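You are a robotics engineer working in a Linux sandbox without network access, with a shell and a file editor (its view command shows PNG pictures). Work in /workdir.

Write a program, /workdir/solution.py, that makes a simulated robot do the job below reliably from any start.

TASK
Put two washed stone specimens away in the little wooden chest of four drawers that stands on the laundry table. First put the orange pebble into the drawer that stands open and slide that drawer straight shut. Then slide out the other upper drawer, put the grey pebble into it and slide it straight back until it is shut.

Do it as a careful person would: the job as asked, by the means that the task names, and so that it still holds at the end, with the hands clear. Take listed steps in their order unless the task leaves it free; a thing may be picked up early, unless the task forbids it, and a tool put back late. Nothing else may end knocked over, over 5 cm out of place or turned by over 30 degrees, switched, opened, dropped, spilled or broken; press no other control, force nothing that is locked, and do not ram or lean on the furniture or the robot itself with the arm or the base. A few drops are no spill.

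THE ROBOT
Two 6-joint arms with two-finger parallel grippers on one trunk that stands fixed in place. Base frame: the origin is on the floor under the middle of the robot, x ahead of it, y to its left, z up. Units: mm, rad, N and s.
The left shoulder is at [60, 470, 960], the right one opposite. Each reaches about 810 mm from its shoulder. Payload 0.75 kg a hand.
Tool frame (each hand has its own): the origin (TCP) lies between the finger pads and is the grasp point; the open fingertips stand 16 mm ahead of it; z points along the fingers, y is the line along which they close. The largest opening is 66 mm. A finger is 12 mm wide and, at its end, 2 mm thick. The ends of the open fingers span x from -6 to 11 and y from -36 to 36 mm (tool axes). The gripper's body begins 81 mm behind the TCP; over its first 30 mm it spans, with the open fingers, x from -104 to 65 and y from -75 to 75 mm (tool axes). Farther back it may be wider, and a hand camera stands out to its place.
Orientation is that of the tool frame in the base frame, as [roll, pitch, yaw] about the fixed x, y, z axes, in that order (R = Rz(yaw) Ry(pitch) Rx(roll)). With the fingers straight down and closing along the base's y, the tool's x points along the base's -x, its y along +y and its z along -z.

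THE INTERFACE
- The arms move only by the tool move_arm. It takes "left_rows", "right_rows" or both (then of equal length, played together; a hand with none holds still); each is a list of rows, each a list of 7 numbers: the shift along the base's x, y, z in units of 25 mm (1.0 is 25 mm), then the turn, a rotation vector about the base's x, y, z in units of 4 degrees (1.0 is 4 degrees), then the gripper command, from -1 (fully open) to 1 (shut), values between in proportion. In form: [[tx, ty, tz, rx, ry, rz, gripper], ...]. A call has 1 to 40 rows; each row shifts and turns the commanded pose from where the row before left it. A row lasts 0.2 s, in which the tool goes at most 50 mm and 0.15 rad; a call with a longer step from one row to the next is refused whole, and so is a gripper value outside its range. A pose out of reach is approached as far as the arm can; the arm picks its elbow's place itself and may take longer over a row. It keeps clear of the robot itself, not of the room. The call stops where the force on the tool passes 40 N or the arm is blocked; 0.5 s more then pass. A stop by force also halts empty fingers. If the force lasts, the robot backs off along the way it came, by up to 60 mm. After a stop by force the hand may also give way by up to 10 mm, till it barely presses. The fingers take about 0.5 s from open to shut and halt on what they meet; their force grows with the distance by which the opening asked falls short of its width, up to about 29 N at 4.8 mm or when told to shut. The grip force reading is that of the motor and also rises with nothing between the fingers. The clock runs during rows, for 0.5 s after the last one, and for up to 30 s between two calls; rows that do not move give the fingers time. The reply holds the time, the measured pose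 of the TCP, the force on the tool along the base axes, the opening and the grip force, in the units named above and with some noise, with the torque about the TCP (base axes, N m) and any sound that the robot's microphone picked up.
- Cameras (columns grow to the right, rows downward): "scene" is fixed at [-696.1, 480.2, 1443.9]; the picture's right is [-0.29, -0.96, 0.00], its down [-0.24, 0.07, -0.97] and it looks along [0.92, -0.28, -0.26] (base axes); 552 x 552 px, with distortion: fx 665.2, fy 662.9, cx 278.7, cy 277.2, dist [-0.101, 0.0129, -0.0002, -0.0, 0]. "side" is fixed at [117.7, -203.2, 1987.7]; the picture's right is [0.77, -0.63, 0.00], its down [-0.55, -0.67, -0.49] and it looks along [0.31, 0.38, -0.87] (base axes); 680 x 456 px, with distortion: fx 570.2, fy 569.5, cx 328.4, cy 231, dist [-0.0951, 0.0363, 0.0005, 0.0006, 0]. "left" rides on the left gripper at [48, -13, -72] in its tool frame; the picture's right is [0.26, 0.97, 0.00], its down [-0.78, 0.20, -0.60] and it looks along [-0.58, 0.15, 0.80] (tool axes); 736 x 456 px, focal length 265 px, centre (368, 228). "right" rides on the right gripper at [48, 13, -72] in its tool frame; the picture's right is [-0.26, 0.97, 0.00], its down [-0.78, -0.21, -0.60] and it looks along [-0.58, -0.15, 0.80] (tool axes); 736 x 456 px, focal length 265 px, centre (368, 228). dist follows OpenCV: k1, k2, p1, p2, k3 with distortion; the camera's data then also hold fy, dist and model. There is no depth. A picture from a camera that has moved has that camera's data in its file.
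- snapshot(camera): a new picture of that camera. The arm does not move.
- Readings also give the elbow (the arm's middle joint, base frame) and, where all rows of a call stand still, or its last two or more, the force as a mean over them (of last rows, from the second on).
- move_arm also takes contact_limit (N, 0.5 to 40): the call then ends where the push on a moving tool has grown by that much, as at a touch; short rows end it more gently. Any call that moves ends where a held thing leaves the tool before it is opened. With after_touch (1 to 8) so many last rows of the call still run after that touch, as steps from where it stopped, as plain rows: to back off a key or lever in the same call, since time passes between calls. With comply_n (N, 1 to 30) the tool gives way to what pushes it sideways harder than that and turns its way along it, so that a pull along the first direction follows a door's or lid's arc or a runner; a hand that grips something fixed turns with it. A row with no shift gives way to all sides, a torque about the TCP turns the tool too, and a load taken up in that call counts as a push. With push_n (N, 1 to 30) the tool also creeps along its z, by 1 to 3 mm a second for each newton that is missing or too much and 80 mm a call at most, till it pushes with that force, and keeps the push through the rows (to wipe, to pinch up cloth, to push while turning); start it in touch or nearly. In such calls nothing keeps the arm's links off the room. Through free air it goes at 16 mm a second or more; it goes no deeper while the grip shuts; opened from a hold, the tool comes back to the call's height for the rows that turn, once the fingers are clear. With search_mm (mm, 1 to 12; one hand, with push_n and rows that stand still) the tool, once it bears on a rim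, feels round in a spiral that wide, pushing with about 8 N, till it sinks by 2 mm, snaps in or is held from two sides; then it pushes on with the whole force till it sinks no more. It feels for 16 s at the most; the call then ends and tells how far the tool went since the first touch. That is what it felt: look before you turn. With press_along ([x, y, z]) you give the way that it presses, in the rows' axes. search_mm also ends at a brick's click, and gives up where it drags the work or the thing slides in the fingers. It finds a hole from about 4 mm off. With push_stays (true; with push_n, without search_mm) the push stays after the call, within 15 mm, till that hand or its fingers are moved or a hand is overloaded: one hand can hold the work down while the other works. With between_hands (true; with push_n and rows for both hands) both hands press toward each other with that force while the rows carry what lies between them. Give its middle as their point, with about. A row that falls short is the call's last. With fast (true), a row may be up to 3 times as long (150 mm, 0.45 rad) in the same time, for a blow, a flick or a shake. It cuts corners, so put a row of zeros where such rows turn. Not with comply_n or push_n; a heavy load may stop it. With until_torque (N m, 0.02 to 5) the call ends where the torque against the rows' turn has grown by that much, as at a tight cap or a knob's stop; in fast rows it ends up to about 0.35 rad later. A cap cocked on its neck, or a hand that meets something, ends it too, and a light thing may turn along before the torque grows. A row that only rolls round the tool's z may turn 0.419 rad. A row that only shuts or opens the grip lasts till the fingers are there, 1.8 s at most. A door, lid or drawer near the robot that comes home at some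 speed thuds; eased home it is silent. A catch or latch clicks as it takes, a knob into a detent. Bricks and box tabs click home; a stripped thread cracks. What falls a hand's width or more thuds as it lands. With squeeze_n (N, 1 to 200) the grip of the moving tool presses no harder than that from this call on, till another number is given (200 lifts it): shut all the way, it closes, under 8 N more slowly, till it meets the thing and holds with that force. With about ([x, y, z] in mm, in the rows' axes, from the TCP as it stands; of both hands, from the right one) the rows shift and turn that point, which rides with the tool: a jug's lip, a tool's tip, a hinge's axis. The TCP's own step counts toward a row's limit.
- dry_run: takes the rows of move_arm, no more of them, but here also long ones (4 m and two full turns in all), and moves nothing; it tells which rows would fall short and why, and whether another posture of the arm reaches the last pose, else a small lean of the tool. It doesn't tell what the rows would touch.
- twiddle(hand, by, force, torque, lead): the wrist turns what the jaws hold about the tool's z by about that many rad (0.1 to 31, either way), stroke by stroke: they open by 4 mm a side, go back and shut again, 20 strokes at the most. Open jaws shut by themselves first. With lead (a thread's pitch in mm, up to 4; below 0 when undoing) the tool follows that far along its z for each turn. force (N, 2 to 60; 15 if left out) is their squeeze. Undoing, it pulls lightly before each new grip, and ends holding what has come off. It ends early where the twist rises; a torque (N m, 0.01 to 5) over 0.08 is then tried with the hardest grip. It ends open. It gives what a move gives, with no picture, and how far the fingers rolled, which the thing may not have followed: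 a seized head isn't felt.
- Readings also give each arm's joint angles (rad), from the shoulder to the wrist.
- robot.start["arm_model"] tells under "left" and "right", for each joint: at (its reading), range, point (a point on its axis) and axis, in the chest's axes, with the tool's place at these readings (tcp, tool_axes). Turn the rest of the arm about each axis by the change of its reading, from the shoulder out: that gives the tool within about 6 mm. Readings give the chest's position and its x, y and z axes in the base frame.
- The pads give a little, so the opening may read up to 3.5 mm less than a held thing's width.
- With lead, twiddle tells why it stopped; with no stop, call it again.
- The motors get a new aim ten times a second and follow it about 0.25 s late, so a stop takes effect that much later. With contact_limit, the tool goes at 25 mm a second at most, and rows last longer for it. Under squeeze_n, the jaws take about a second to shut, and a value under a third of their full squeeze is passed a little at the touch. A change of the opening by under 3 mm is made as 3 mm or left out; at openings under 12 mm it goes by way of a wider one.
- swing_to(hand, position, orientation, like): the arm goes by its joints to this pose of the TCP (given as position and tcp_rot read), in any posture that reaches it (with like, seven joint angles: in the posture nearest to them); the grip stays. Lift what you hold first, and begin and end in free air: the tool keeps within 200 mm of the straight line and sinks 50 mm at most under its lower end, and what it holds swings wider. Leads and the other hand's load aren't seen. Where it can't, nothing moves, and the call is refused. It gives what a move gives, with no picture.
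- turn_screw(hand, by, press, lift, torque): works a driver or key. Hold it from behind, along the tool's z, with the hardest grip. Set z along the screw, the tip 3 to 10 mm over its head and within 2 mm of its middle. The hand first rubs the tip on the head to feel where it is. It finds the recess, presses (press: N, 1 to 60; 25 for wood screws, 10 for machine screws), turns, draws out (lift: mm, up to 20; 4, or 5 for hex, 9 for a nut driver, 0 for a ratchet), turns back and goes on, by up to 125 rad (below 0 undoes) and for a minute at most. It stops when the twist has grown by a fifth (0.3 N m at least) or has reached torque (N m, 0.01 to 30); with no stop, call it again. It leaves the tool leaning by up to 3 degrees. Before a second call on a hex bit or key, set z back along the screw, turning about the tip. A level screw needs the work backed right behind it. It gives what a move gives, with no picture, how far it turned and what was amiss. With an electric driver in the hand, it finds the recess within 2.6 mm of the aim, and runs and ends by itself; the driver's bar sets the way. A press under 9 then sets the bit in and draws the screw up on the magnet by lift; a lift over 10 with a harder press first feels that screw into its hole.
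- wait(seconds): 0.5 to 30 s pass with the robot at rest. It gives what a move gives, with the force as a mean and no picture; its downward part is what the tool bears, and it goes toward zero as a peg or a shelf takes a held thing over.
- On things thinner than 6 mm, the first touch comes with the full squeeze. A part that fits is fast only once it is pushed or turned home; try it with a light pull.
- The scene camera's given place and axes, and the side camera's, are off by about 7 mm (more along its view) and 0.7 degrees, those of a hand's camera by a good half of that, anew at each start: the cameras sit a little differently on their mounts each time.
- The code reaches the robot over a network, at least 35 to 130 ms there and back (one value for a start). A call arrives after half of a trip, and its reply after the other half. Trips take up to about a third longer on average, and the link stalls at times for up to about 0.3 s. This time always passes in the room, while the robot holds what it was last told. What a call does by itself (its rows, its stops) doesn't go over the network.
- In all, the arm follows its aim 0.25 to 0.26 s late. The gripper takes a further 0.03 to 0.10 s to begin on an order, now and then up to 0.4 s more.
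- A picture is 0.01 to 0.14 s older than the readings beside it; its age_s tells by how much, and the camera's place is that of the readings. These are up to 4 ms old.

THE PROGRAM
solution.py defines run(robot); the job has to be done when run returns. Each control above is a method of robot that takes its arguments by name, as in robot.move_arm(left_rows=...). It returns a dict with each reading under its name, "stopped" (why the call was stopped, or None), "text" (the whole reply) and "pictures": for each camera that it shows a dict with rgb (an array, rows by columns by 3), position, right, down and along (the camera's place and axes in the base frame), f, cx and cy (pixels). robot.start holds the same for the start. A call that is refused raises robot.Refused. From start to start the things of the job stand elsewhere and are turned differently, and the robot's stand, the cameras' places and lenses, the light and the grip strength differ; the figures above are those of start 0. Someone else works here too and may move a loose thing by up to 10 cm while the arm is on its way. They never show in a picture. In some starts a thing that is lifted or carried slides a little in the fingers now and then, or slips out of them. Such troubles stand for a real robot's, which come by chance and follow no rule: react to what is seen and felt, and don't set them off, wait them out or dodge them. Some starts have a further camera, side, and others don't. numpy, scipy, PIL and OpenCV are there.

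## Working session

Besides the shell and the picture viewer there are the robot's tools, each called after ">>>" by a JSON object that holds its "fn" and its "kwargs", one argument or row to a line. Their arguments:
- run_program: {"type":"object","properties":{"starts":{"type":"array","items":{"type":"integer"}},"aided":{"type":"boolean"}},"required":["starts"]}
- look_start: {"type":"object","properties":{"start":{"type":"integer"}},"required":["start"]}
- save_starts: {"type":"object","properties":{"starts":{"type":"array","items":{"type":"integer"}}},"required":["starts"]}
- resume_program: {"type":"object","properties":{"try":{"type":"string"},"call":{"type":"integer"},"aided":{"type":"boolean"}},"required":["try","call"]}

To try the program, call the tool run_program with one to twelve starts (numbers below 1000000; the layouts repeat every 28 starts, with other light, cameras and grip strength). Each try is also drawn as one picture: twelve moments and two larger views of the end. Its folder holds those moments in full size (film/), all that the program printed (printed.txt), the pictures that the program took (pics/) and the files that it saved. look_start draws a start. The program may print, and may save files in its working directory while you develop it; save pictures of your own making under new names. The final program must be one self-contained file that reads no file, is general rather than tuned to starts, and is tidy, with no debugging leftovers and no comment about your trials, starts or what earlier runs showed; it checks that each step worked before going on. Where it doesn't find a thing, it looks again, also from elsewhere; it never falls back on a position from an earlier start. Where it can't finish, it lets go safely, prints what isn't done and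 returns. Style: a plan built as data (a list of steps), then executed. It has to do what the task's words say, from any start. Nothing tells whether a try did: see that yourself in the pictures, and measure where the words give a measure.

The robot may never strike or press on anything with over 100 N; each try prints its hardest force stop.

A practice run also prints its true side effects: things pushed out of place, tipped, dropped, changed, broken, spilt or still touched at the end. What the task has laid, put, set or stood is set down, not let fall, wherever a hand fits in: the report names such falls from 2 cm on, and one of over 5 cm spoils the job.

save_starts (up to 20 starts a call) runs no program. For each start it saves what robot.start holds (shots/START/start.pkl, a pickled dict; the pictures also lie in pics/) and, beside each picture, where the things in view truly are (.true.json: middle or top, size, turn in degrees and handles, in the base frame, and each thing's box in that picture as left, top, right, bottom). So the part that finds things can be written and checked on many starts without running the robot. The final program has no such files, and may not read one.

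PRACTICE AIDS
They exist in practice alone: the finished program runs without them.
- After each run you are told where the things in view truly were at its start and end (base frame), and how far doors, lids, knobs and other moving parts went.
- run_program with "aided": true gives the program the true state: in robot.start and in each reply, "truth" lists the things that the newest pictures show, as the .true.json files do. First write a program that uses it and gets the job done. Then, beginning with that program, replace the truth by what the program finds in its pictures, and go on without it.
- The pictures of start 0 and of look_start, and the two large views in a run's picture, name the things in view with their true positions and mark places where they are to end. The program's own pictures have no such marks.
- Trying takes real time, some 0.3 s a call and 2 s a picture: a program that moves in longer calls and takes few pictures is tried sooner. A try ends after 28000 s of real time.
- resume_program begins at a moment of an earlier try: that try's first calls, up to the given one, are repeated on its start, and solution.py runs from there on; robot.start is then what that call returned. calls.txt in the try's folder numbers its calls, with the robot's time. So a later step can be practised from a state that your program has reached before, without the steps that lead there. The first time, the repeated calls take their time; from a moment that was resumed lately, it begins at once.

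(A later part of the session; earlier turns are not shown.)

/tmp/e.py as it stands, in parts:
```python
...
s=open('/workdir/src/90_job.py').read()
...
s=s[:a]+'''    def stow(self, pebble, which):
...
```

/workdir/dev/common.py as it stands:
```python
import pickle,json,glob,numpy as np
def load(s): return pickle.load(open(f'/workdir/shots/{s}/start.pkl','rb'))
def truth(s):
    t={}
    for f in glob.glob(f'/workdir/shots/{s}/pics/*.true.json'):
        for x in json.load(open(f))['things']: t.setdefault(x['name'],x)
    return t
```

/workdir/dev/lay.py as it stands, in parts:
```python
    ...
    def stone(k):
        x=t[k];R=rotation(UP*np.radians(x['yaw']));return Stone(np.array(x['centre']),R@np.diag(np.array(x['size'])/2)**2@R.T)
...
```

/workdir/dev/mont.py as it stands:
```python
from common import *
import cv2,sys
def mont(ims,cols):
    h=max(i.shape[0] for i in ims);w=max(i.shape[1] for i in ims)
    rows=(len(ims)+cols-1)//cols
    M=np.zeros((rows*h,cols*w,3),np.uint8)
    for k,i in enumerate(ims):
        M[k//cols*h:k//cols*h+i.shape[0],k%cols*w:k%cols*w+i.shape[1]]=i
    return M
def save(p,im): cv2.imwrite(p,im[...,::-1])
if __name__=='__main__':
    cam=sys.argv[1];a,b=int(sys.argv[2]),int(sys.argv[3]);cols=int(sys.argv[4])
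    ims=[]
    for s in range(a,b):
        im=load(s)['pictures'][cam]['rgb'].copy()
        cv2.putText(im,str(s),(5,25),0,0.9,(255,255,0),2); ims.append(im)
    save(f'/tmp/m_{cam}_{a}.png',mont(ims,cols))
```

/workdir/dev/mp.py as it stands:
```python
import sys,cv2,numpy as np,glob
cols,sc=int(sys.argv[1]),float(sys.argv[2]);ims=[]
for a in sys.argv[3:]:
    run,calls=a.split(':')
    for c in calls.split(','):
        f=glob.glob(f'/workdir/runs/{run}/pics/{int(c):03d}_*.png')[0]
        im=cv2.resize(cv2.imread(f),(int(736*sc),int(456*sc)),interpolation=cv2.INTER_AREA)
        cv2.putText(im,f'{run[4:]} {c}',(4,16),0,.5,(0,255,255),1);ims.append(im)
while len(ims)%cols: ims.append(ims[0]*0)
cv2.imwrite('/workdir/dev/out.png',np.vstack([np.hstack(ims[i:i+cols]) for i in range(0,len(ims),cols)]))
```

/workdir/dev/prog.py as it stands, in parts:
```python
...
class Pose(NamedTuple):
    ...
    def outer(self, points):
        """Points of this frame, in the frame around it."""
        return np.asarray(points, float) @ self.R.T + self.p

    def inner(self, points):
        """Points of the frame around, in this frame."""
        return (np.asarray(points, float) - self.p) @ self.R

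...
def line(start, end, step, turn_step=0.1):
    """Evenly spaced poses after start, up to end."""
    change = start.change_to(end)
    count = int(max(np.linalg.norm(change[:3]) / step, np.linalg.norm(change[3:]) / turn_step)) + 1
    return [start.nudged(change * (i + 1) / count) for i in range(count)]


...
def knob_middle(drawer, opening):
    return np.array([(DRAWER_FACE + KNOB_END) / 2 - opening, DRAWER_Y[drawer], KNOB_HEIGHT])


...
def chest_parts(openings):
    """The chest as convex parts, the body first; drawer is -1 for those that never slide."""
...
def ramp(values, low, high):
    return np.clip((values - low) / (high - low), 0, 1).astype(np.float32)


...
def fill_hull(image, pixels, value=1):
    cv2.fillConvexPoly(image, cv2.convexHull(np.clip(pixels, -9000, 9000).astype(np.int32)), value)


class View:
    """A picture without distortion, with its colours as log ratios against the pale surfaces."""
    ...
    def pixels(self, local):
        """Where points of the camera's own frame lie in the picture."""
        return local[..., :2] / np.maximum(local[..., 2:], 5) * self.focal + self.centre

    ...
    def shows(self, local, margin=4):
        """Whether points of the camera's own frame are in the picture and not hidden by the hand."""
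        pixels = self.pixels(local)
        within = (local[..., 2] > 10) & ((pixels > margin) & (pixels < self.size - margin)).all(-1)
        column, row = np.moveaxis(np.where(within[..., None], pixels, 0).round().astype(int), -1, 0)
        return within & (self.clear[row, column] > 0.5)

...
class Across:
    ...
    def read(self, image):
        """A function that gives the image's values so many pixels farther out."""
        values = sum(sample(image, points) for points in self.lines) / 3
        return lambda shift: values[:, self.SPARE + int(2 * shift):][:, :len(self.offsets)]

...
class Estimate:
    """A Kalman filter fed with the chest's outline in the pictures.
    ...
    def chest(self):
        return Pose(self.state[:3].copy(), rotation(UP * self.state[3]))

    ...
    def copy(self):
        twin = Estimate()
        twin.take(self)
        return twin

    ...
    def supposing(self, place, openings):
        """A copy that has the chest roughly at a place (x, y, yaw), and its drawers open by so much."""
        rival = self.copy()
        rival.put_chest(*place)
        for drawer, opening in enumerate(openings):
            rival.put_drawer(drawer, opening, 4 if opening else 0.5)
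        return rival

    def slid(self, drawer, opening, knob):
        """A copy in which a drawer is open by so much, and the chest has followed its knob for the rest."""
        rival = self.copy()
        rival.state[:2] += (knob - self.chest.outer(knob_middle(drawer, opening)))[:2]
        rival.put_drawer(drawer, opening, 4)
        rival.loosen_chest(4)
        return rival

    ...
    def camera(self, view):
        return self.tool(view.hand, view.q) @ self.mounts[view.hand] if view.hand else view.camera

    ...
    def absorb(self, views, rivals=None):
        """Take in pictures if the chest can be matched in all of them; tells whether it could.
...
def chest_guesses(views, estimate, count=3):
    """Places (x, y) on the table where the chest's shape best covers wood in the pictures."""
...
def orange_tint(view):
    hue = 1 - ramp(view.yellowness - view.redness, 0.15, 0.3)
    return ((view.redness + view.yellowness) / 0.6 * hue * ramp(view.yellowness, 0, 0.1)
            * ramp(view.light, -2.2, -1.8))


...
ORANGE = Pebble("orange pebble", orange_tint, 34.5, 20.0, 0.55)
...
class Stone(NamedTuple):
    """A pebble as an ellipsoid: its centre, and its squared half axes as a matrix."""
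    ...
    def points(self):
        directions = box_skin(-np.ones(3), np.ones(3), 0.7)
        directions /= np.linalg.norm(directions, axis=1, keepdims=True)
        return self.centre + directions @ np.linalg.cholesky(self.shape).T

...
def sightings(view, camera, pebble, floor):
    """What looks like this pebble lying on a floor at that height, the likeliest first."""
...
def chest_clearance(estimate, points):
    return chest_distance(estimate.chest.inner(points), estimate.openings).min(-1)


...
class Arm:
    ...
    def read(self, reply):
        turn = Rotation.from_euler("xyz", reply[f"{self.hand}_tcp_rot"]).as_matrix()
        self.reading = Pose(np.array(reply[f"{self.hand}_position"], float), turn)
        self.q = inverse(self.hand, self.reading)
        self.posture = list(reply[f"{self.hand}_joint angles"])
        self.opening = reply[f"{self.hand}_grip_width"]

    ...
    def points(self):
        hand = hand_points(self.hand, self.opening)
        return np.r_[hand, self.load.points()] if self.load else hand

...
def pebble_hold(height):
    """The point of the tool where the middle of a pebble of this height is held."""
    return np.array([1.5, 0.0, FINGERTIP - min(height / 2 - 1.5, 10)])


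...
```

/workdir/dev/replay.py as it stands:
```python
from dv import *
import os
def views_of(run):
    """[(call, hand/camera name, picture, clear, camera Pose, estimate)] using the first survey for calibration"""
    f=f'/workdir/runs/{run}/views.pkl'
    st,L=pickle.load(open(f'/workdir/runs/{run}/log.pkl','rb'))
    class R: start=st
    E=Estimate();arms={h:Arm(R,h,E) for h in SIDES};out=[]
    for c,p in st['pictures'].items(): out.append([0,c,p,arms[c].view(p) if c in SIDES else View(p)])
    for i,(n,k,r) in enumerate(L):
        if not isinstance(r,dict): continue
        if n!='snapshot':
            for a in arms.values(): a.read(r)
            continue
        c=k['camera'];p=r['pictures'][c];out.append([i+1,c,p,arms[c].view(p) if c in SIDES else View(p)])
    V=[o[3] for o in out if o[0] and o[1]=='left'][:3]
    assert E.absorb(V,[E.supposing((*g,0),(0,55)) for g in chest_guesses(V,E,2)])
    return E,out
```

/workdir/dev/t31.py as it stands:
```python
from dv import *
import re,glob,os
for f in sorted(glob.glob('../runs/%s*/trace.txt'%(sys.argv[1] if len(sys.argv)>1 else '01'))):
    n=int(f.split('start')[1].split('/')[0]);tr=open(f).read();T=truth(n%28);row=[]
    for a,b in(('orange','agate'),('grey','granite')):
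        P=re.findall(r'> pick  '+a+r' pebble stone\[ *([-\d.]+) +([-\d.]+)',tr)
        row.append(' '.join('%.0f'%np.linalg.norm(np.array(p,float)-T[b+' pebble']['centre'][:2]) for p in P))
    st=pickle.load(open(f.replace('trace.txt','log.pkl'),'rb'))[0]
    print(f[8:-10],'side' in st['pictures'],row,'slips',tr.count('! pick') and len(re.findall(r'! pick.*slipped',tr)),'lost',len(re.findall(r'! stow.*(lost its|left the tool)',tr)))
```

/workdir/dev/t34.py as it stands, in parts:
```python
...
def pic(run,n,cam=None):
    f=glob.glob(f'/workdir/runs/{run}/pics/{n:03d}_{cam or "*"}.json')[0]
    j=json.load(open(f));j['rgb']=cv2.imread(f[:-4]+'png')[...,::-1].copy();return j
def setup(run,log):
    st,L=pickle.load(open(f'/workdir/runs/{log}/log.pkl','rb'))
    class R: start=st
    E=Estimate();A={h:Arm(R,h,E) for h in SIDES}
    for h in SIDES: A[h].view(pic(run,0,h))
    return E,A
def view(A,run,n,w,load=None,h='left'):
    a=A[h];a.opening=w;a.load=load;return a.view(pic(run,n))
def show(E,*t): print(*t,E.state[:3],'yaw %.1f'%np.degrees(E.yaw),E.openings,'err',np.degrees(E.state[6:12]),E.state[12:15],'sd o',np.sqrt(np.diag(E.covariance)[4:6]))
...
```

```bash
cd /workdir/dev && cat > t37.py <<'E'
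from t34 import *
run='018_start560002';E,A=setup(run,'019_start560002')
V=[view(A,run,n,65.9) for n in (6,8,11)]
print(E.absorb(V,[E.supposing((*g,0),(0,55)) for g in chest_guesses(V,E,2)]));show(E)
for n,w in ((14,65.9),(17,58),(20,58),(23,65.9),(26,58),(29,58)):
    v=view(A,run,n,w);c=E.camera(v)
    print(n,[(s.stone.centre,round(s.score,2),s.whole,round(chest_clearance(E,np.linspace(c.p,s.stone.centre,100)),1)) for s in sightings(v,c,ORANGE,E.table)[:2]])
    if n==20:
        t=orange_tint(v);im=pic(run,n)['rgb'][...,::-1];cv2.imwrite('out2.png',np.hstack([im,np.dstack([np.clip(t*200,0,255).astype(np.uint8),((t>.45)*255).astype(np.uint8),(v.clear*100).astype(np.uint8)])])[:300])
O=Stone(pebble_hold(20),np.diag([17,17,10.])**2)
def meas(n,d):
    v=view(A,run,n,26);ch=E.copy()
    r=[ch.slid(d,o,ch.chest.outer(knob_middle(d,o))) for o in np.linspace(0,55,12)]
    show(E,n,'meas',E.absorb([v],r))
def chk(n,w,l=None): show(E,n,E.absorb([view(A,run,n,w,l)]))
chk(40,32,O);chk(42,32,O);chk(52,65.9);chk(56,26);meas(69,1);chk(72,26);meas(93,1);chk(96,26);meas(106,1);chk(126,26);meas(141,0);chk(144,26);meas(162,0)
E
python3 t37.py | cut -c1-200; python3 mp.py 3 0.6 018_start883:42,44,56,59,61,69,228,230,242,244,255,257
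```

```text
True
[567.8 113.4 900.9] yaw -0.7 [-0.2 55. ] err [ 0.  -0.3  0.   1.7 -0.1  2.3] [-0.   0.  -0.9] sd o [0.4 0.4]
14 [(array([422.7,  85.7, 910.9]), 0.93, True, np.float64(103.8))]
17 [(array([421.6,  85.1, 910.9]), 0.69, True, np.float64(55.1))]
20 [(array([419. ,  85.7, 910.9]), 0.03, True, np.float64(105.0))]
23 [(array([422.9,  85.7, 910.9]), 0.93, True, np.float64(102.9))]
26 [(array([421.9,  85.6, 910.9]), 0.85, True, np.float64(102.3))]
29 [(array([420.9,  80. , 910.9]), 0.39, True, np.float64(50.3))]
40 True [567.7 113.1 900.9] yaw -0.7 [-0.2 55. ] err [ 0.  -0.2  0.   1.7 -0.2  2.2] [-0.   0.  -0.9] sd o [0.3 0.4]
42 True [567.1 113.7 901. ] yaw -0.6 [-0.2 54.9] err [ 0.  -0.3  0.1  1.7 -0.1  2.4] [-0.  0. -1.] sd o [0.3 0.3]
52 True [566.5 113.8 900.9] yaw -0.9 [-0.2 55.1] err [ 0.  -0.4  0.2  1.8 -0.2  2.3] [-0.   0.  -0.9] sd o [0.3 0.3]
56 True [566.5 114.4 901. ] yaw -0.7 [-0.2 55.1] err [ 0.1 -0.4  0.2  1.6 -0.2  2.5] [-0.  0. -1.] sd o [0.3 0.3]
69 meas True [568.5 112.3 901. ] yaw 0.2 [-0.2 42.2] err [ 0.  -0.4  0.2  1.6 -0.2  2.5] [-0.  0. -1.] sd o [0.2 0.6]
72 True [568.  112.6 901.1] yaw 0.3 [-0.2 42.2] err [ 0.1 -0.4  0.2  1.6 -0.2  2.5] [-0.   0.  -1.1] sd o [0.2 0.5]
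93 meas True [571.4 109.  901.1] yaw 2.1 [-0.3  1.5] err [ 0.1 -0.4  0.2  1.6 -0.1  2.5] [-0.   0.  -1.1] sd o [0.2 0.8]
96 True [570.9 108.7 901.1] yaw 2.1 [-0.3  1.5] err [ 0.  -0.5  0.2  1.6 -0.1  2.5] [-0.   0.  -1.1] sd o [0.2 0.7]
106 meas True [573.8 106.7 901.1] yaw 3.1 [-0.3  0.9] err [ 0.  -0.5  0.3  1.6 -0.1  2.5] [-0.   0.  -1.1] sd o [0.2 0.7]
126 True [573.5 106.2 901.1] yaw 3.2 [-0.3  0.8] err [ 0.  -0.5  0.2  1.7 -0.1  2.5] [-0.   0.  -1.1] sd o [0.2 0.5]
141 meas True [573.3 105.3 901.1] yaw 3.0 [15.3  0.9] err [ 0.  -0.5  0.2  1.7 -0.1  2.5] [-0.   0.  -1.1] sd o [0.7 0.4]
144 True [572.7 105.5 901. ] yaw 3.1 [15.3  0.9] err [ 0.  -0.5  0.3  1.7 -0.1  2.5] [-0.  0. -1.] sd o [0.6 0.4]
162 meas True [573.1 105.3 901.1] yaw 2.9 [46.7  0.9] err [ 0.  -0.5  0.3  1.7 -0.1  2.5] [-0.   0.  -1.1] sd o [2.7 0.3]
```

View /workdir/dev/out.png

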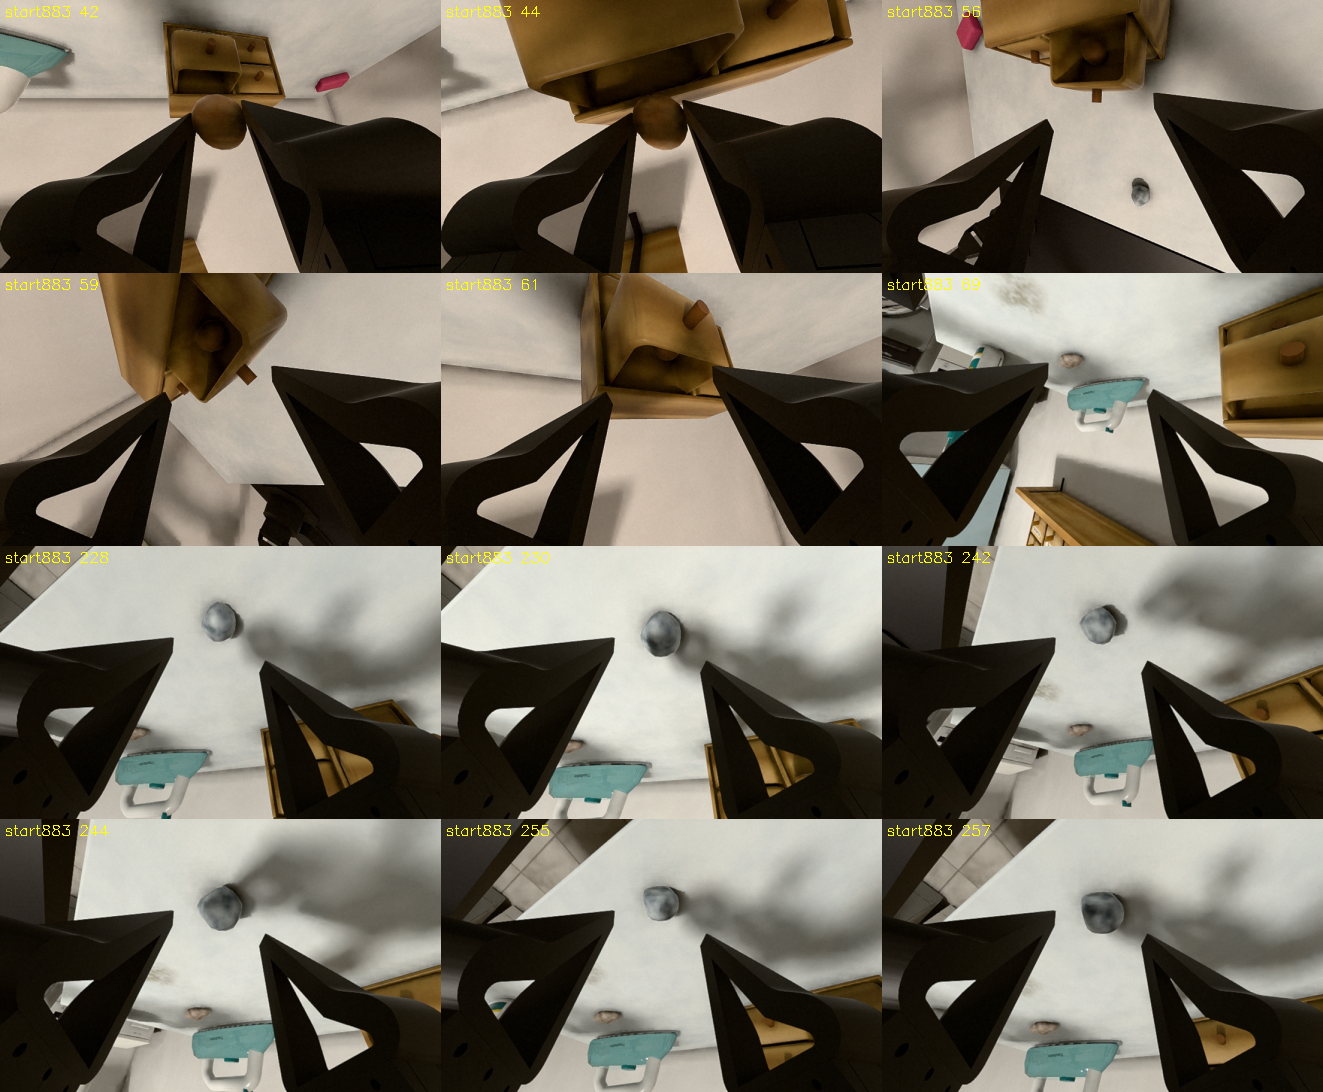

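View /workdir/dev/out2.png

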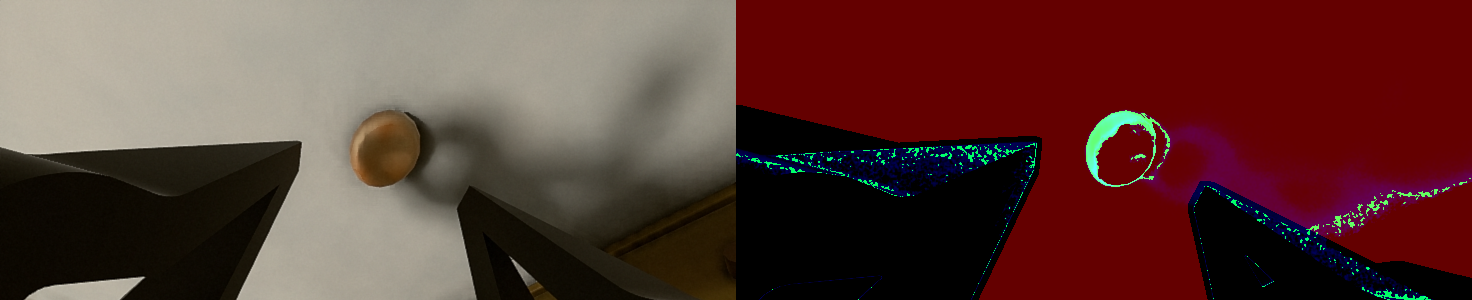

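```bash
cd /workdir/dev && cat dv.py | head -20; cat > t38.py <<'E'
from replay import *
import glob,re
np.set_printoptions(suppress=True,precision=2,linewidth=200)
out=[]
for d in sorted(glob.glob('/workdir/runs/01[45679]_*')):
    run=d.split('/')[-1]
    try: E,V=views_of(run)
    except Exception as e: print(run,'skip',repr(e));continue
    T=open(d+'/trace.txt').read()
    m=re.search(r'\[\s*(\d+).*?open_to \w+ 0 ',T);first=int(m[1])
    best=None;items=[]
    for c,h,p,v in V:
        if h!='left' and h!='right': continue
        if c>=first: 
            if c>first+45 and c%3==0: items.append((c,h,p,v.clear>0,E.camera(v),False))
            continue
        if c==0 and h=='right': continue
        cam=E.camera(v);items.append((c,h,p,v.clear>0,cam,True))
        for s in sightings(v,cam,ORANGE,E.table)[:1]:
            if h=='left' and s.whole and np.linalg.norm(cam.p-s.stone.centre)<380 and (best is None or s.score>best.score): best=s
    if best is None: print(run,'none');continue
    out.append((run,E.state.copy(),best.stone.centre,[(c,h,p,np.packbits(cl),tuple(cam),b) for c,h,p,cl,cam,b in items]))
    print(run,len(items),best.stone.centre,round(best.score,2),flush=True)
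pickle.dump(out,open('orange.pkl','wb'))
E
timeout 570 python3 t38.py
```

```text
import sys,pickle,time
sys.path.insert(0,'/workdir/dev')
from prog import *
import prog
from mont import mont,save
from common import load,truth
np.set_printoptions(linewidth=200,suppress=True,precision=1)
def rpose(r,h): return Pose(np.array(r[h+'_position']),Rotation.from_euler('xyz',r[h+'_tcp_rot']).as_matrix())
def rgb_of(pic):
    rgb=pic['rgb']
    if 'dist' in pic: rgb=cv2.undistort(rgb,np.array([[pic['f'],0,pic['cx']-.5],[0,pic['fy'],pic['cy']-.5],[0,0,1]]),np.array(pic['dist'],float))
    return rgb.copy()
def draw(rgb,v,E):
    im=rgb.copy();m=v.clear==0;im[m]=im[m]*.7+[0,0,50]
    cam=E.camera_at_chest(v)[0];e=chest_edges(v,cam,E.openings,3)
    if e is not None:
        for u,s,o in zip(v.pixels(cam.inner(e.points)),e.sure,e.offset): cv2.circle(im,tuple(u.round().astype(int)),1,(0,255,0) if s and abs(o)<1.5 else (255,0,0),-1)
    return im
def start_views(d,E):
    V={}
014_start15 14 [ 472.78 -191.26  910.06] 0.94
014_start20 18 [ 315.46 -166.01  910.29] 0.89
014_start24 13 [506.   113.13 909.73] 0.91
014_start4 14 [300.97 -62.81 910.21] 0.93
014_start69 11 [ 364.75 -182.82  909.93] 0.89
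014_start77 15 [369.57  15.56 910.58] 0.96
014_start9 12 [402.03  62.38 911.29] 0.91
015_start100 11 [272.24 -63.98 910.19] 0.9
015_start103 17 [ 472.29 -139.07  911.26] 0.96
015_start105 16 [368.98  14.49 910.15] 0.93
015_start108 22 [504.61 112.33 910.23] 0.93
015_start86 12 [426.36  86.03 910.03] 0.91
015_start89 26 [ 282.45 -134.93  910.3 ] 0.94
015_start91 13 [515.87 -89.69 910.78] 0.96
015_start92 12 [433.64 -15.65 910.62] 0.92
015_start94 12 [358.5  -40.58 910.45] 0.95
015_start95 14 [329.25  32.33 910.76] 0.96
015_start96 11 [463.7   57.53 910.51] 0.96
015_start97 12 [ 362.68 -181.89  910.04] 0.87
016_start12 14 [464.34  58.28 910.35] 0.97
016_start16 18 [273.13 -64.35 910.45] 0.95
016_start17 18 [418.84 -41.29 911.01] 0.94
016_start22 16 [401.66  -3.01 910.5 ] 0.96
016_start23 16 [353.98 -23.29 911.14] 0.96
016_start25 16 [413.99  37.77 910.53] 0.93
017_start1 19 [365.59  17.11 909.43] 0.84
017_start11 20 [329.54  32.74 910.69] 0.95
017_start14 20 [ 285.48 -182.46  911.2 ] 0.93
017_start26 15 [367.51 -38.17 910.36] 0.92
017_start27 19 [276.23 -82.97 910.7 ] 0.94
017_start7 15 [515.46 -90.18 911.04] 0.94
019_start1340 15 [505.99 112.87 910.77] 0.93
019_start560002 12 [421.85  86.37 911.07] 0.94
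019_start883 15 [ 469.68 -191.94  910.31] 0.95
019_start9344 15 [ 316.18 -166.74  910.06] 0.91
```

```bash
cd /workdir/dev && sed -i 's/for u,s,o in zip(v.pixels(cam.inner(e.points)),e.sure,e.offset)/for u,s,o in zip(v.pixels(cam.inner(e.points)),e.sure,e.sure*0)/' dv.py && cat > t39.py <<'E'
from dv import *
D=pickle.load(open('orange.pkl','rb'));P=[];W=[]
for run,state,centre,items in D:
    E=Estimate();E.state=state
    for c,h,p,cl,cam,before in items:
        if not before or h!='left' or c==0: continue
        v=View(p);v.clear=np.unpackbits(cl)[:v.clear.size].reshape(v.clear.shape).astype(np.float32);cam=Pose(*cam)
        loc=cam.inner(Stone(centre,np.diag([12,12,7.])**2).points())
        if np.linalg.norm(cam.p-centre)<300 and v.shows(loc).all() and chest_clearance(E,np.linspace(cam.p,centre,100))>20:
            m=np.zeros(v.clear.shape,np.uint8);fill_hull(m,v.pixels(loc));i=np.argwhere(m>0);i=i[np.random.choice(len(i),300)]
            P.append(np.c_[v.redness[tuple(i.T)],v.yellowness[tuple(i.T)],v.light[tuple(i.T)]])
        loc=cam.inner(E.chest.outer(chest_parts((0,0))[0].points))
        if (loc[:,2]>20).all():
            m=np.zeros(v.clear.shape,np.uint8);fill_hull(m,v.pixels(loc));m=cv2.erode(m,np.ones((15,15),np.uint8))*(v.clear>0);i=np.argwhere(m>0)
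            if len(i)>500: i=i[np.random.choice(len(i),300)];W.append(np.c_[v.redness[tuple(i.T)],v.yellowness[tuple(i.T)],v.light[tuple(i.T)]])
P,W=np.concatenate(P),np.concatenate(W);W=W[W[:,2]>-2]
def H(X): return np.log1p(np.histogram2d(X[:,0],X[:,1],(125,225),((-.1,.9),(-.1,1.7)))[0])[::-1]
im=np.dstack([H(P)*55,H(W)*55,H(P)*0]).clip(0,255).astype(np.uint8);im=cv2.resize(im,None,fx=4,fy=4,interpolation=cv2.INTER_NEAREST)
px=lambda r,y:(int((y+.1)*500),int((.9-r)*500))
for r in (0,.2,.4,.6,.8): cv2.putText(im,f'r{r}',px(r,-.1),0,.4,(255,255,255))
for y in (0,.4,.8,1.2,1.6): cv2.putText(im,f'y{y}',px(-.08,y),0,.4,(255,255,255))
cv2.line(im,px(0,.225),px(.9,1.125),(255,255,255));save('out.png',im)
for k in (1,1.3,1.6,2):
    for b in (0,.05,.1,.15,.225): print(k,b,'pebble lost %.3f wood kept %.3f'%(np.mean(P[:,1]-k*P[:,0]>b),np.mean(W[:,1]-k*W[:,0]<b)),end=' | ')
    print()
E
python3 t39.py
```

```text
1 0 pebble lost 0.921 wood kept 0.000 | 1 0.05 pebble lost 0.567 wood kept 0.002 | 1 0.1 pebble lost 0.314 wood kept 0.005 | 1 0.15 pebble lost 0.198 wood kept 0.015 | 1 0.225 pebble lost 0.112 wood kept 0.051 | 
1.3 0 pebble lost 0.405 wood kept 0.002 | 1.3 0.05 pebble lost 0.222 wood kept 0.007 | 1.3 0.1 pebble lost 0.135 wood kept 0.019 | 1.3 0.15 pebble lost 0.093 wood kept 0.047 | 1.3 0.225 pebble lost 0.060 wood kept 0.123 | 
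1.6 0 pebble lost 0.147 wood kept 0.009 | 1.6 0.05 pebble lost 0.092 wood kept 0.026 | 1.6 0.1 pebble lost 0.066 wood kept 0.061 | 1.6 0.15 pebble lost 0.047 wood kept 0.119 | 1.6 0.225 pebble lost 0.031 wood kept 0.253 | 
2 0 pebble lost 0.049 wood kept 0.055 | 2 0.05 pebble lost 0.036 wood kept 0.117 | 2 0.1 pebble lost 0.027 wood kept 0.212 | 2 0.15 pebble lost 0.022 wood kept 0.320 | 2 0.225 pebble lost 0.015 wood kept 0.468 | 
```

View /workdir/dev/out.png

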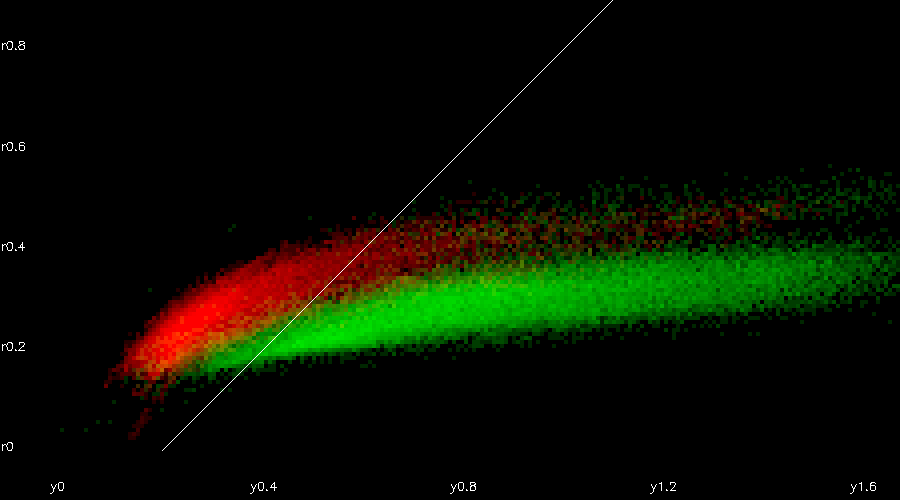

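```bash
cd /workdir/dev && cat > t40.py <<'E'
from dv import *
import dataclasses
from t34 import pic
np.set_printoptions(precision=2)
D=pickle.load(open('orange.pkl','rb'))
def mk(lo,hi,cap):
    def f(view):
        wood=0.44*(1-np.exp(-view.yellowness/0.51))
        return (np.minimum((view.redness+view.yellowness)/0.6,cap)*ramp(view.redness-wood,lo,hi)*ramp(view.yellowness,0,0.1)*ramp(view.light,-2.2,-1.8))
    return f
def both(cap):
    def f(view):
        wood=0.44*(1-np.exp(-view.yellowness/0.51))
        hue=np.maximum(1-ramp(view.yellowness-view.redness,0.15,0.3),ramp(view.redness-wood,-.01,.03))
        return (np.minimum((view.redness+view.yellowness)/0.6,cap)*hue*ramp(view.yellowness,0,0.1)*ramp(view.light,-2.2,-1.8))
    return f
VAR={'old':orange_tint,'c-3..1':mk(-.03,.01,1.2),'c-1..3':mk(-.01,.03,1.2),'c-4..2':mk(-.04,.02,1.2),'both':both(1.2)}
res={k:[] for k in VAR};fal={k:[] for k in VAR}
for run,state,centre,items in D:
    E=Estimate();E.state=state
    for c,h,p,cl,cam,before in items:
        v=View(p);v.clear=np.unpackbits(cl)[:v.clear.size].reshape(v.clear.shape).astype(np.float32);cam=Pose(*cam)
        loc=cam.inner(Stone(centre,np.diag([24,24,14.])**2).points())
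        vis=before and h=='left' and c and np.linalg.norm(cam.p-centre)<330 and v.shows(loc).all() and chest_clearance(E,np.linspace(cam.p,centre,100))>20
        for k,f in VAR.items():
            S=sightings(v,cam,dataclasses.replace(ORANGE,tint=f),E.table)
            t=[s for s in S if before and np.linalg.norm(s.stone.centre-centre)<(25 if vis else 60)]
            if vis: res[k].append((t[0].score,np.linalg.norm(t[0].stone.centre-centre)) if t else (0,25))
            fal[k]+=[(round(s.score,2),run[4:],c,h[0],s.stone.centre[:2].round()) for s in S if not any(s is x for x in t) and s.score>.1]
for k in VAR:
    r=np.array(res[k]);print(k,len(r),'score pct',np.percentile(r[:,0],[0,1,3,10,50]),'err',np.percentile(r[:,1],[50,90,97,100]),'false',len(fal[k]),sorted(fal[k],key=lambda x:-x[0])[:5])
E
timeout 570 python3 t40.py | sed 's/array//g'
```

```text
old 111 score pct [0.   0.01 0.13 0.63 0.89] err [ 1.08  3.06 20.17 25.  ] false 47 [(0.77, 'start100', 15, 'l', ([364., -58.])), (0.64, 'start4', 15, 'l', ([ 203., -378.])), (0.54, 'start100', 13, 'l', ([365., -61.])), (0.53, 'start16', 15, 'l', ([366., -63.])), (0.53, 'start27', 11, 'l', ([217., -74.]))]
c-3..1 111 score pct [0.78 0.81 0.81 0.85 0.92] err [0.84 2.38 3.51 4.17] false 710 [(0.7, 'start86', 93, 'r', ([735., 329.])), (0.69, 'start4', 72, 'r', ([716., 406.])), (0.69, 'start9', 7, 'l', ([724., -18.])), (0.69, 'start92', 90, 'l', ([583., -42.])), (0.69, 'start96', 7, 'l', ([674., -21.]))]
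c-1..3 111 score pct [0.45 0.58 0.63 0.72 0.88] err [1.05 2.85 4.28 5.37] false 654 [(0.72, 'start27', 7, 'l', ([669., -84.])), (0.7, 'start12', 7, 'l', ([691., -23.])), (0.69, 'start9', 7, 'l', ([724., -18.])), (0.69, 'start92', 96, 'l', ([ 656., -102.])), (0.69, 'start17', 7, 'l', ([668., -72.]))]
c-4..2 111 score pct [0.76 0.8  0.82 0.85 0.92] err [0.84 2.38 3.27 4.28] false 700 [(0.68, 'start4', 72, 'r', ([716., 407.])), (0.68, 'start92', 90, 'l', ([583., -42.])), (0.68, 'start92', 96, 'l', ([ 656., -103.])), (0.68, 'start96', 7, 'l', ([674., -21.])), (0.68, 'start11', 6, 'l', ([635., -56.]))]
both 111 score pct [0.49 0.61 0.66 0.79 0.91] err [0.86 2.51 4.19 8.3 ] false 572 [(0.77, 'start100', 15, 'l', ([364., -58.])), (0.72, 'start27', 7, 'l', ([669., -84.])), (0.7, 'start12', 7, 'l', ([691., -23.])), (0.69, 'start9', 7, 'l', ([724., -18.])), (0.69, 'start92', 96, 'l', ([ 656., -102.]))]
```

```bash
cd /workdir/dev && python3 - <<'E'
s=open('t40.py').read()
s=s.replace("VAR={'old':orange_tint,'c-3..1':mk(-.03,.01,1.2),'c-1..3':mk(-.01,.03,1.2),'c-4..2':mk(-.04,.02,1.2),'both':both(1.2)}","VAR={'old':orange_tint,'c-4..2':mk(-.04,.02,1.2),'nocap':mk(-.04,.02,9)}")
s=s.replace("            t=[s for","            S=[s for s in S if chest_clearance(E,np.linspace(cam.p,s.stone.centre,100))>3]\n            t=[s for")
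s=s.replace("s.stone.centre[:2].round()) for","s.stone.centre[:2].round(),'NEAR'*int(s.whole and np.linalg.norm(cam.p-s.stone.centre)<380)) for")
s=s.replace("[:5])","[:14])")
open('t40.py','w').write(s)
E
timeout 570 python3 t40.py | sed 's/array//g'
```

```text
old 111 score pct [0.   0.01 0.13 0.63 0.89] err [ 1.08  3.06 20.17 25.  ] false 41 [(0.77, 'start100', 15, 'l', ([364., -58.]), ''), (0.64, 'start4', 15, 'l', ([ 203., -378.]), ''), (0.54, 'start100', 13, 'l', ([365., -61.]), 'NEAR'), (0.53, 'start16', 15, 'l', ([366., -63.]), 'NEAR'), (0.53, 'start27', 11, 'l', ([217., -74.]), ''), (0.46, 'start100', 15, 'l', ([ 220., -375.]), ''), (0.46, 'start108', 114, 'l', ([ 600., -197.]), ''), (0.43, 'start883', 21, 'r', ([ 488., -299.]), ''), (0.42, 'start883', 23, 'r', ([ 491., -298.]), ''), (0.38, 'start89', 15, 'l', ([ 240., -346.]), 'NEAR'), (0.36, 'start27', 13, 'l', ([218., -86.]), ''), (0.35, 'start15', 21, 'r', ([ 488., -300.]), ''), (0.34, 'start15', 0, 'l', ([219., 534.]), ''), (0.32, 'start25', 0, 'l', ([228., 503.]), '')]
c-4..2 111 score pct [0.76 0.8  0.82 0.85 0.92] err [0.84 2.38 3.27 4.28] false 31 [(0.61, 'start100', 15, 'l', ([366., -58.]), ''), (0.51, 'start4', 138, 'l', ([537., 183.]), 'NEAR'), (0.51, 'start100', 13, 'l', ([365., -62.]), 'NEAR'), (0.5, 'start16', 15, 'l', ([366., -63.]), 'NEAR'), (0.45, 'start91', 135, 'l', ([504., 130.]), ''), (0.43, 'start883', 21, 'r', ([ 489., -301.]), ''), (0.41, 'start25', 195, 'l', ([498.,  87.]), 'NEAR'), (0.4, 'start883', 23, 'r', ([ 491., -299.]), ''), (0.37, 'start1', 162, 'l', ([490.,  82.]), 'NEAR'), (0.35, 'start27', 192, 'l', ([492.,  85.]), 'NEAR'), (0.34, 'start89', 237, 'l', ([512.,  91.]), 'NEAR'), (0.34, 'start14', 141, 'l', ([525.,  12.]), ''), (0.33, 'start94', 0, 'l', ([219., 548.]), ''), (0.31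, 'start7', 150, 'l', ([506., 137.]), 'NEAR')]
nocap 111 score pct [0.72 0.72 0.74 0.85 0.92] err [0.84 2.58 3.74 4.69] false 30 [(0.61, 'start100', 15, 'l', ([366., -58.]), ''), (0.51, 'start100', 13, 'l', ([365., -62.]), 'NEAR'), (0.5, 'start16', 15, 'l', ([366., -63.]), 'NEAR'), (0.43, 'start883', 21, 'r', ([ 489., -301.]), ''), (0.4, 'start883', 23, 'r', ([ 491., -299.]), ''), (0.33, 'start94', 0, 'l', ([219., 548.]), ''), (0.31, 'start27', 192, 'l', ([492.,  85.]), 'NEAR'), (0.3, 'start91', 135, 'l', ([505., 130.]), ''), (0.29, 'start95', 132, 'l', ([506.,  -2.]), 'NEAR'), (0.28, 'start25', 195, 'l', ([498.,  87.]), 'NEAR'), (0.27, 'start14', 141, 'l', ([525.,  13.]), ''), (0.25, 'start89', 237, 'l', ([512.,  91.]), 'NEAR'), (0.24, 'start1', 162, 'l', ([490.,  82.]), 'NEAR'), (0.22, 'start15', 141, 'l', ([499.,  79.]), 'NEAR')]
```

```bash
cd /workdir && sed -n 10,50p runs/018_start9344/calls.txt | tr '\n' ';'; ls runs/018_start9344/pics/*.png | xargs -n1 basename | sed 's/.png//' | head -24 | tr '\n' ' '; echo; grep -B3 -A12 "lost its load" runs/019_start883/trace.txt | grep -v "absorb\|plan_grasp" | head -24 | cut -c1-190; cd dev; python3 t31.py 019 | cut -c1-220
```

```text
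10 22.7 s move_arm;11 22.8 s snapshot;12 27.8 s move_arm;13 27.8 s snapshot;14 29.6 s move_arm;15 29.7 s snapshot;16 32.1 s move_arm;17 33.1 s move_arm;18 34.3 s move_arm;19 35.5 s move_arm;20 36.7 s move_arm;21 38.2 s move_arm;22 41.0 s move_arm;23 46.2 s move_arm;24 46.3 s snapshot;25 49.3 s move_arm;26 50.7 s swing_to;27 59.4 s move_arm;28 61.6 s move_arm;29 61.7 s snapshot;30 61.8 s snapshot;31 61.9 s snapshot;32 64.8 s move_arm;33 64.9 s snapshot;34 67.9 s move_arm;35 68.0 s snapshot;36 71.2 s move_arm;37 71.3 s snapshot;38 73.7 s move_arm;39 73.8 s snapshot;40 77.7 s move_arm;41 77.7 s snapshot;42 80.8 s move_arm;43 80.8 s snapshot;44 86.5 s move_arm;45 86.6 s snapshot;46 89.0 s move_arm;47 89.1 s snapshot;48 96.4 s move_arm;49 96.4 s snapshot;50 105.2 s move_arm;000_left 000_right 000_scene 000_side 001_scene 002_side 006_left 008_left 011_left 014_left 017_left 019_left 031_left 037_left 038_scene 039_side 041_left 044_left 046_left 049_left 051_left 054_left 057_left 059_left 
[ 29    56s]   - open_to right 0 => None lag [ 0.   0.4  0.4  0.1 -0.  -0.2] w 30.9 F [14.3, 10.2, -0.4] q2 1.26
[ 30    58s]  < pick  orange pebble stone[ 469.7 -191.9  910.3][20.  32.6 38.6]s0.95 (left right) => None chest [567.8  70.6 900.5] yaw -0.0 o [-0.3 54.7]
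[ 30    58s]  > lower_into  right 1
[ 31    61s]  ! lower_into  right 1 Trouble('the right hand lost its load')
[ 31    61s] ! stow  orange pebble open Trouble('the right hand lost its load')
[ 31    61s] > stow  orange pebble open
[ 31    61s]  > find_pebble  orange pebble
[ 36    74s]   - spot  view orange pebble 0.55 => stone[ 468.5 -192.   910.5][20.  33.9 38.6]s0.84 
[ 36    74s]  < find_pebble  orange pebble => stone[ 468.5 -192.   910.5][20.  33.9 38.6]s0.84 chest [567.8  70.6 900.5] yaw -0.0 o [-0.3 54.7]
[ 36    74s]  > pick  orange pebble stone[ 468.5 -192.   910.5][20.  33.9 38.6]s0.84 (left right)
[ 39    87s]   - spot  view orange pebble 0.10 => stone[ 467.5 -189.9  910.5][20.  31.8 38.6]s0.91 
019_start1340 True ['1', '2'] slips 0 lost 0
019_start560002 True ['9', '2'] slips 0 lost 0
019_start883 True ['6 7', '7'] slips 0 lost 1
019_start9344 True ['15', '2'] slips 0 lost 0
```

```bash
cd /workdir/dev && cat > t41.py <<'E'
import glob,re,sys,numpy as np
for f in sorted(sum((glob.glob(f'/workdir/runs/{a}_*/trace.txt') for a in sys.argv[1:]),[])):
    out=[];last=None
    for l in open(f):
        m=re.search(r'chest \[([^\]]*)\] yaw (\S+) o \[([^\]]*)\]',l)
        if not m: continue
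        s=(np.array(m[1].split(),float),float(m[2]),np.array(m[3].split(),float))
        if '- check_chest' in l: last=s
        k=re.search(r'- move_knob  (\w+) arr (\d) (\S+) (\S+) => (\w+)',l)
        if k and float(k[3])<0:
            d=int(k[2]);y=53.8*(1-2*d);dx=s[0][0]-last[0][0]-np.radians(s[1]-last[1])*y
            t=re.findall(r':(-?[\d.]+)',l.split('TRUE')[1])[1-d] if 'TRUE' in l else ''
            out.append(f"{'LR'[d]}{last[2][d]:.0f}>{s[2][d]:.1f}{'('+t+')' if t else ''} l{float(k[4]):.0f} c{dx:.0f}")
    print(f[14:-10],' | '.join(out))
E
python3 t41.py 015 016 017 019
```

```text
015_start100 R55>39.9 l16 c1 | R40>-0.5 l16 c2 | L52>36.0 l16 c-0 | L36>-0.5 l16 c1
015_start103 R55>39.8 l16 c1 | R40>-0.2 l16 c3 | L53>38.1 l16 c1 | L38>-0.6 l16 c1
015_start105 R55>38.1 l16 c-0 | R38>-0.0 l16 c1 | L53>38.1 l16 c0 | L38>-0.4 l16 c1
015_start108 R55>41.0 l16 c1 | R41>-0.0 l16 c1 | L53>37.3 l16 c-0 | L37>-0.7 l16 c2
015_start86 R55>38.0 l16 c0 | R38>-0.3 l16 c2 | L54>38.9 l16 c-0 | L39>-0.6 l16 c1
015_start89 R54>39.8 l16 c-0 | R40>-0.5 l16 c1 | L53>37.3 l16 c0 | L37>-0.5 l16 c1
015_start91 R55>41.0 l16 c1 | R41>-0.3 l16 c2 | L55>38.3 l16 c-0 | L38>-0.5 l16 c2
015_start92 
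015_start94 R55>40.4 l16 c1 | R40>-0.4 l16 c2 | L54>40.5 l16 c0 | L40>-0.8 l16 c2
015_start95 R55>39.1 l16 c-2 | R39>0.7 l16 c0 | L54>38.8 l16 c-0 | L39>-0.7 l16 c-0
015_start96 R55>38.3 l16 c2 | R38>-0.5 l16 c1 | L54>39.6 l16 c0 | L40>-0.6 l16 c2
015_start97 R55>41.7 l16 c2 | R42>-0.4 l16 c2 | L54>39.1 l16 c-2 | L39>-0.7 l16 c2
016_start12 R55>39.7(40.2) l16 c-2 | R40>-0.4(0.0) l16 c2 | L55>39.6(39.9) l16 c-0 | L40>-0.2(0.4) l16 c2
016_start16 R55>39.6(40.5) l16 c-1 | R40>-0.1(0.0) l16 c3 | L52>37.7(38.0) l16 c0 | L38>-0.6(0.0) l16 c2
016_start17 R55>38.2(38.6) l16 c-1 | R38>-0.4(0.0) l16 c2 | L54>39.2(39.9) l16 c-1 | L39>-0.7(0.0) l16 c0 | L55>38.8(39.3) l16 c-0 | L39>-0.7(-0.0) l16 c1
016_start22 R54>35.8(36.1) l16 c-1 | R36>-0.4(-0.0) l16 c2 | L54>38.4(38.9) l16 c0 | L38>-0.5(0.0) l16 c3
016_start23 R55>44.5(45.8) l16 c2 | R45>3.6(4.3) l16 c5 | R4>1.9(2.7) l16 c6 | R2>-0.7(0.0) l21 c1 | L52>35.5(36.0) l16 c-1 | L35>-0.6(0.1) l16 c4
016_start25 R55>39.9(40.9) l16 c-1 | R40>-0.4(0.1) l16 c4 | L54>39.1(39.2) l16 c1 | L39>-0.6(0.0) l16 c3
017_start1 R55>38.0(37.9) l16 c0 | R38>-0.2(0.1) l16 c2 | L54>37.9(38.2) l16 c0 | L38>-0.4(0.0) l16 c3
017_start11 R54>38.9(39.8) l16 c-0 | R39>-0.5(0.3) l16 c2 | L55>38.1(39.2) l16 c1 | L38>-0.5(0.0) l16 c4
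017_start14 R55>39.0(39.2) l16 c-0 | R39>-0.4(0.0) l16 c1 | L53>38.1(38.2) l16 c-0 | L38>-0.7(0.0) l16 c2 | L54>38.5(39.5) l16 c0 | L39>-0.8(0.0) l16 c3
017_start26 R54>38.9(39.1) l16 c0 | R39>-0.3(0.0) l16 c4 | L54>40.5(40.7) l16 c1 | L40>-0.5(0.1) l16 c3
017_start27 R55>40.9(41.2) l16 c3 | R41>-0.5(0.0) l16 c4 | L55>39.1(39.3) l16 c1 | L39>-0.5(0.0) l16 c3
017_start7 R54>42.8(43.5) l16 c3 | R43>-0.5(0.0) l16 c4 | L53>37.9(39.3) l16 c1 | L38>0.4(1.0) l16 c2 | L0>-0.3(0.4) l16 c3
019_start1340 R55>40.5(40.6) l16 c2 | R40>-0.4(0.0) l16 c3 | L54>38.9(39.9) l16 c-0 | L39>-0.6(0.0) l16 c3
019_start560002 R55>42.8(43.1) l16 c3 | R43>-0.6(0.0) l16 c4 | L54>38.6(39.5) l16 c0 | L39>-0.6(0.1) l16 c3
019_start883 R55>46.9(47.4) l16 c6 | R47>37.7(37.9) l21 c4 | R38>-0.2(0.1) l21 c3 | L54>38.5(39.2) l16 c-0 | L39>-0.7(0.0) l16 c2
019_start9344 R55>38.0(38.5) l16 c-2 | R38>-0.3(0.0) l16 c1 | L53>37.6(37.9) l16 c-1 | L38>-0.5(-0.0) l16 c2
```

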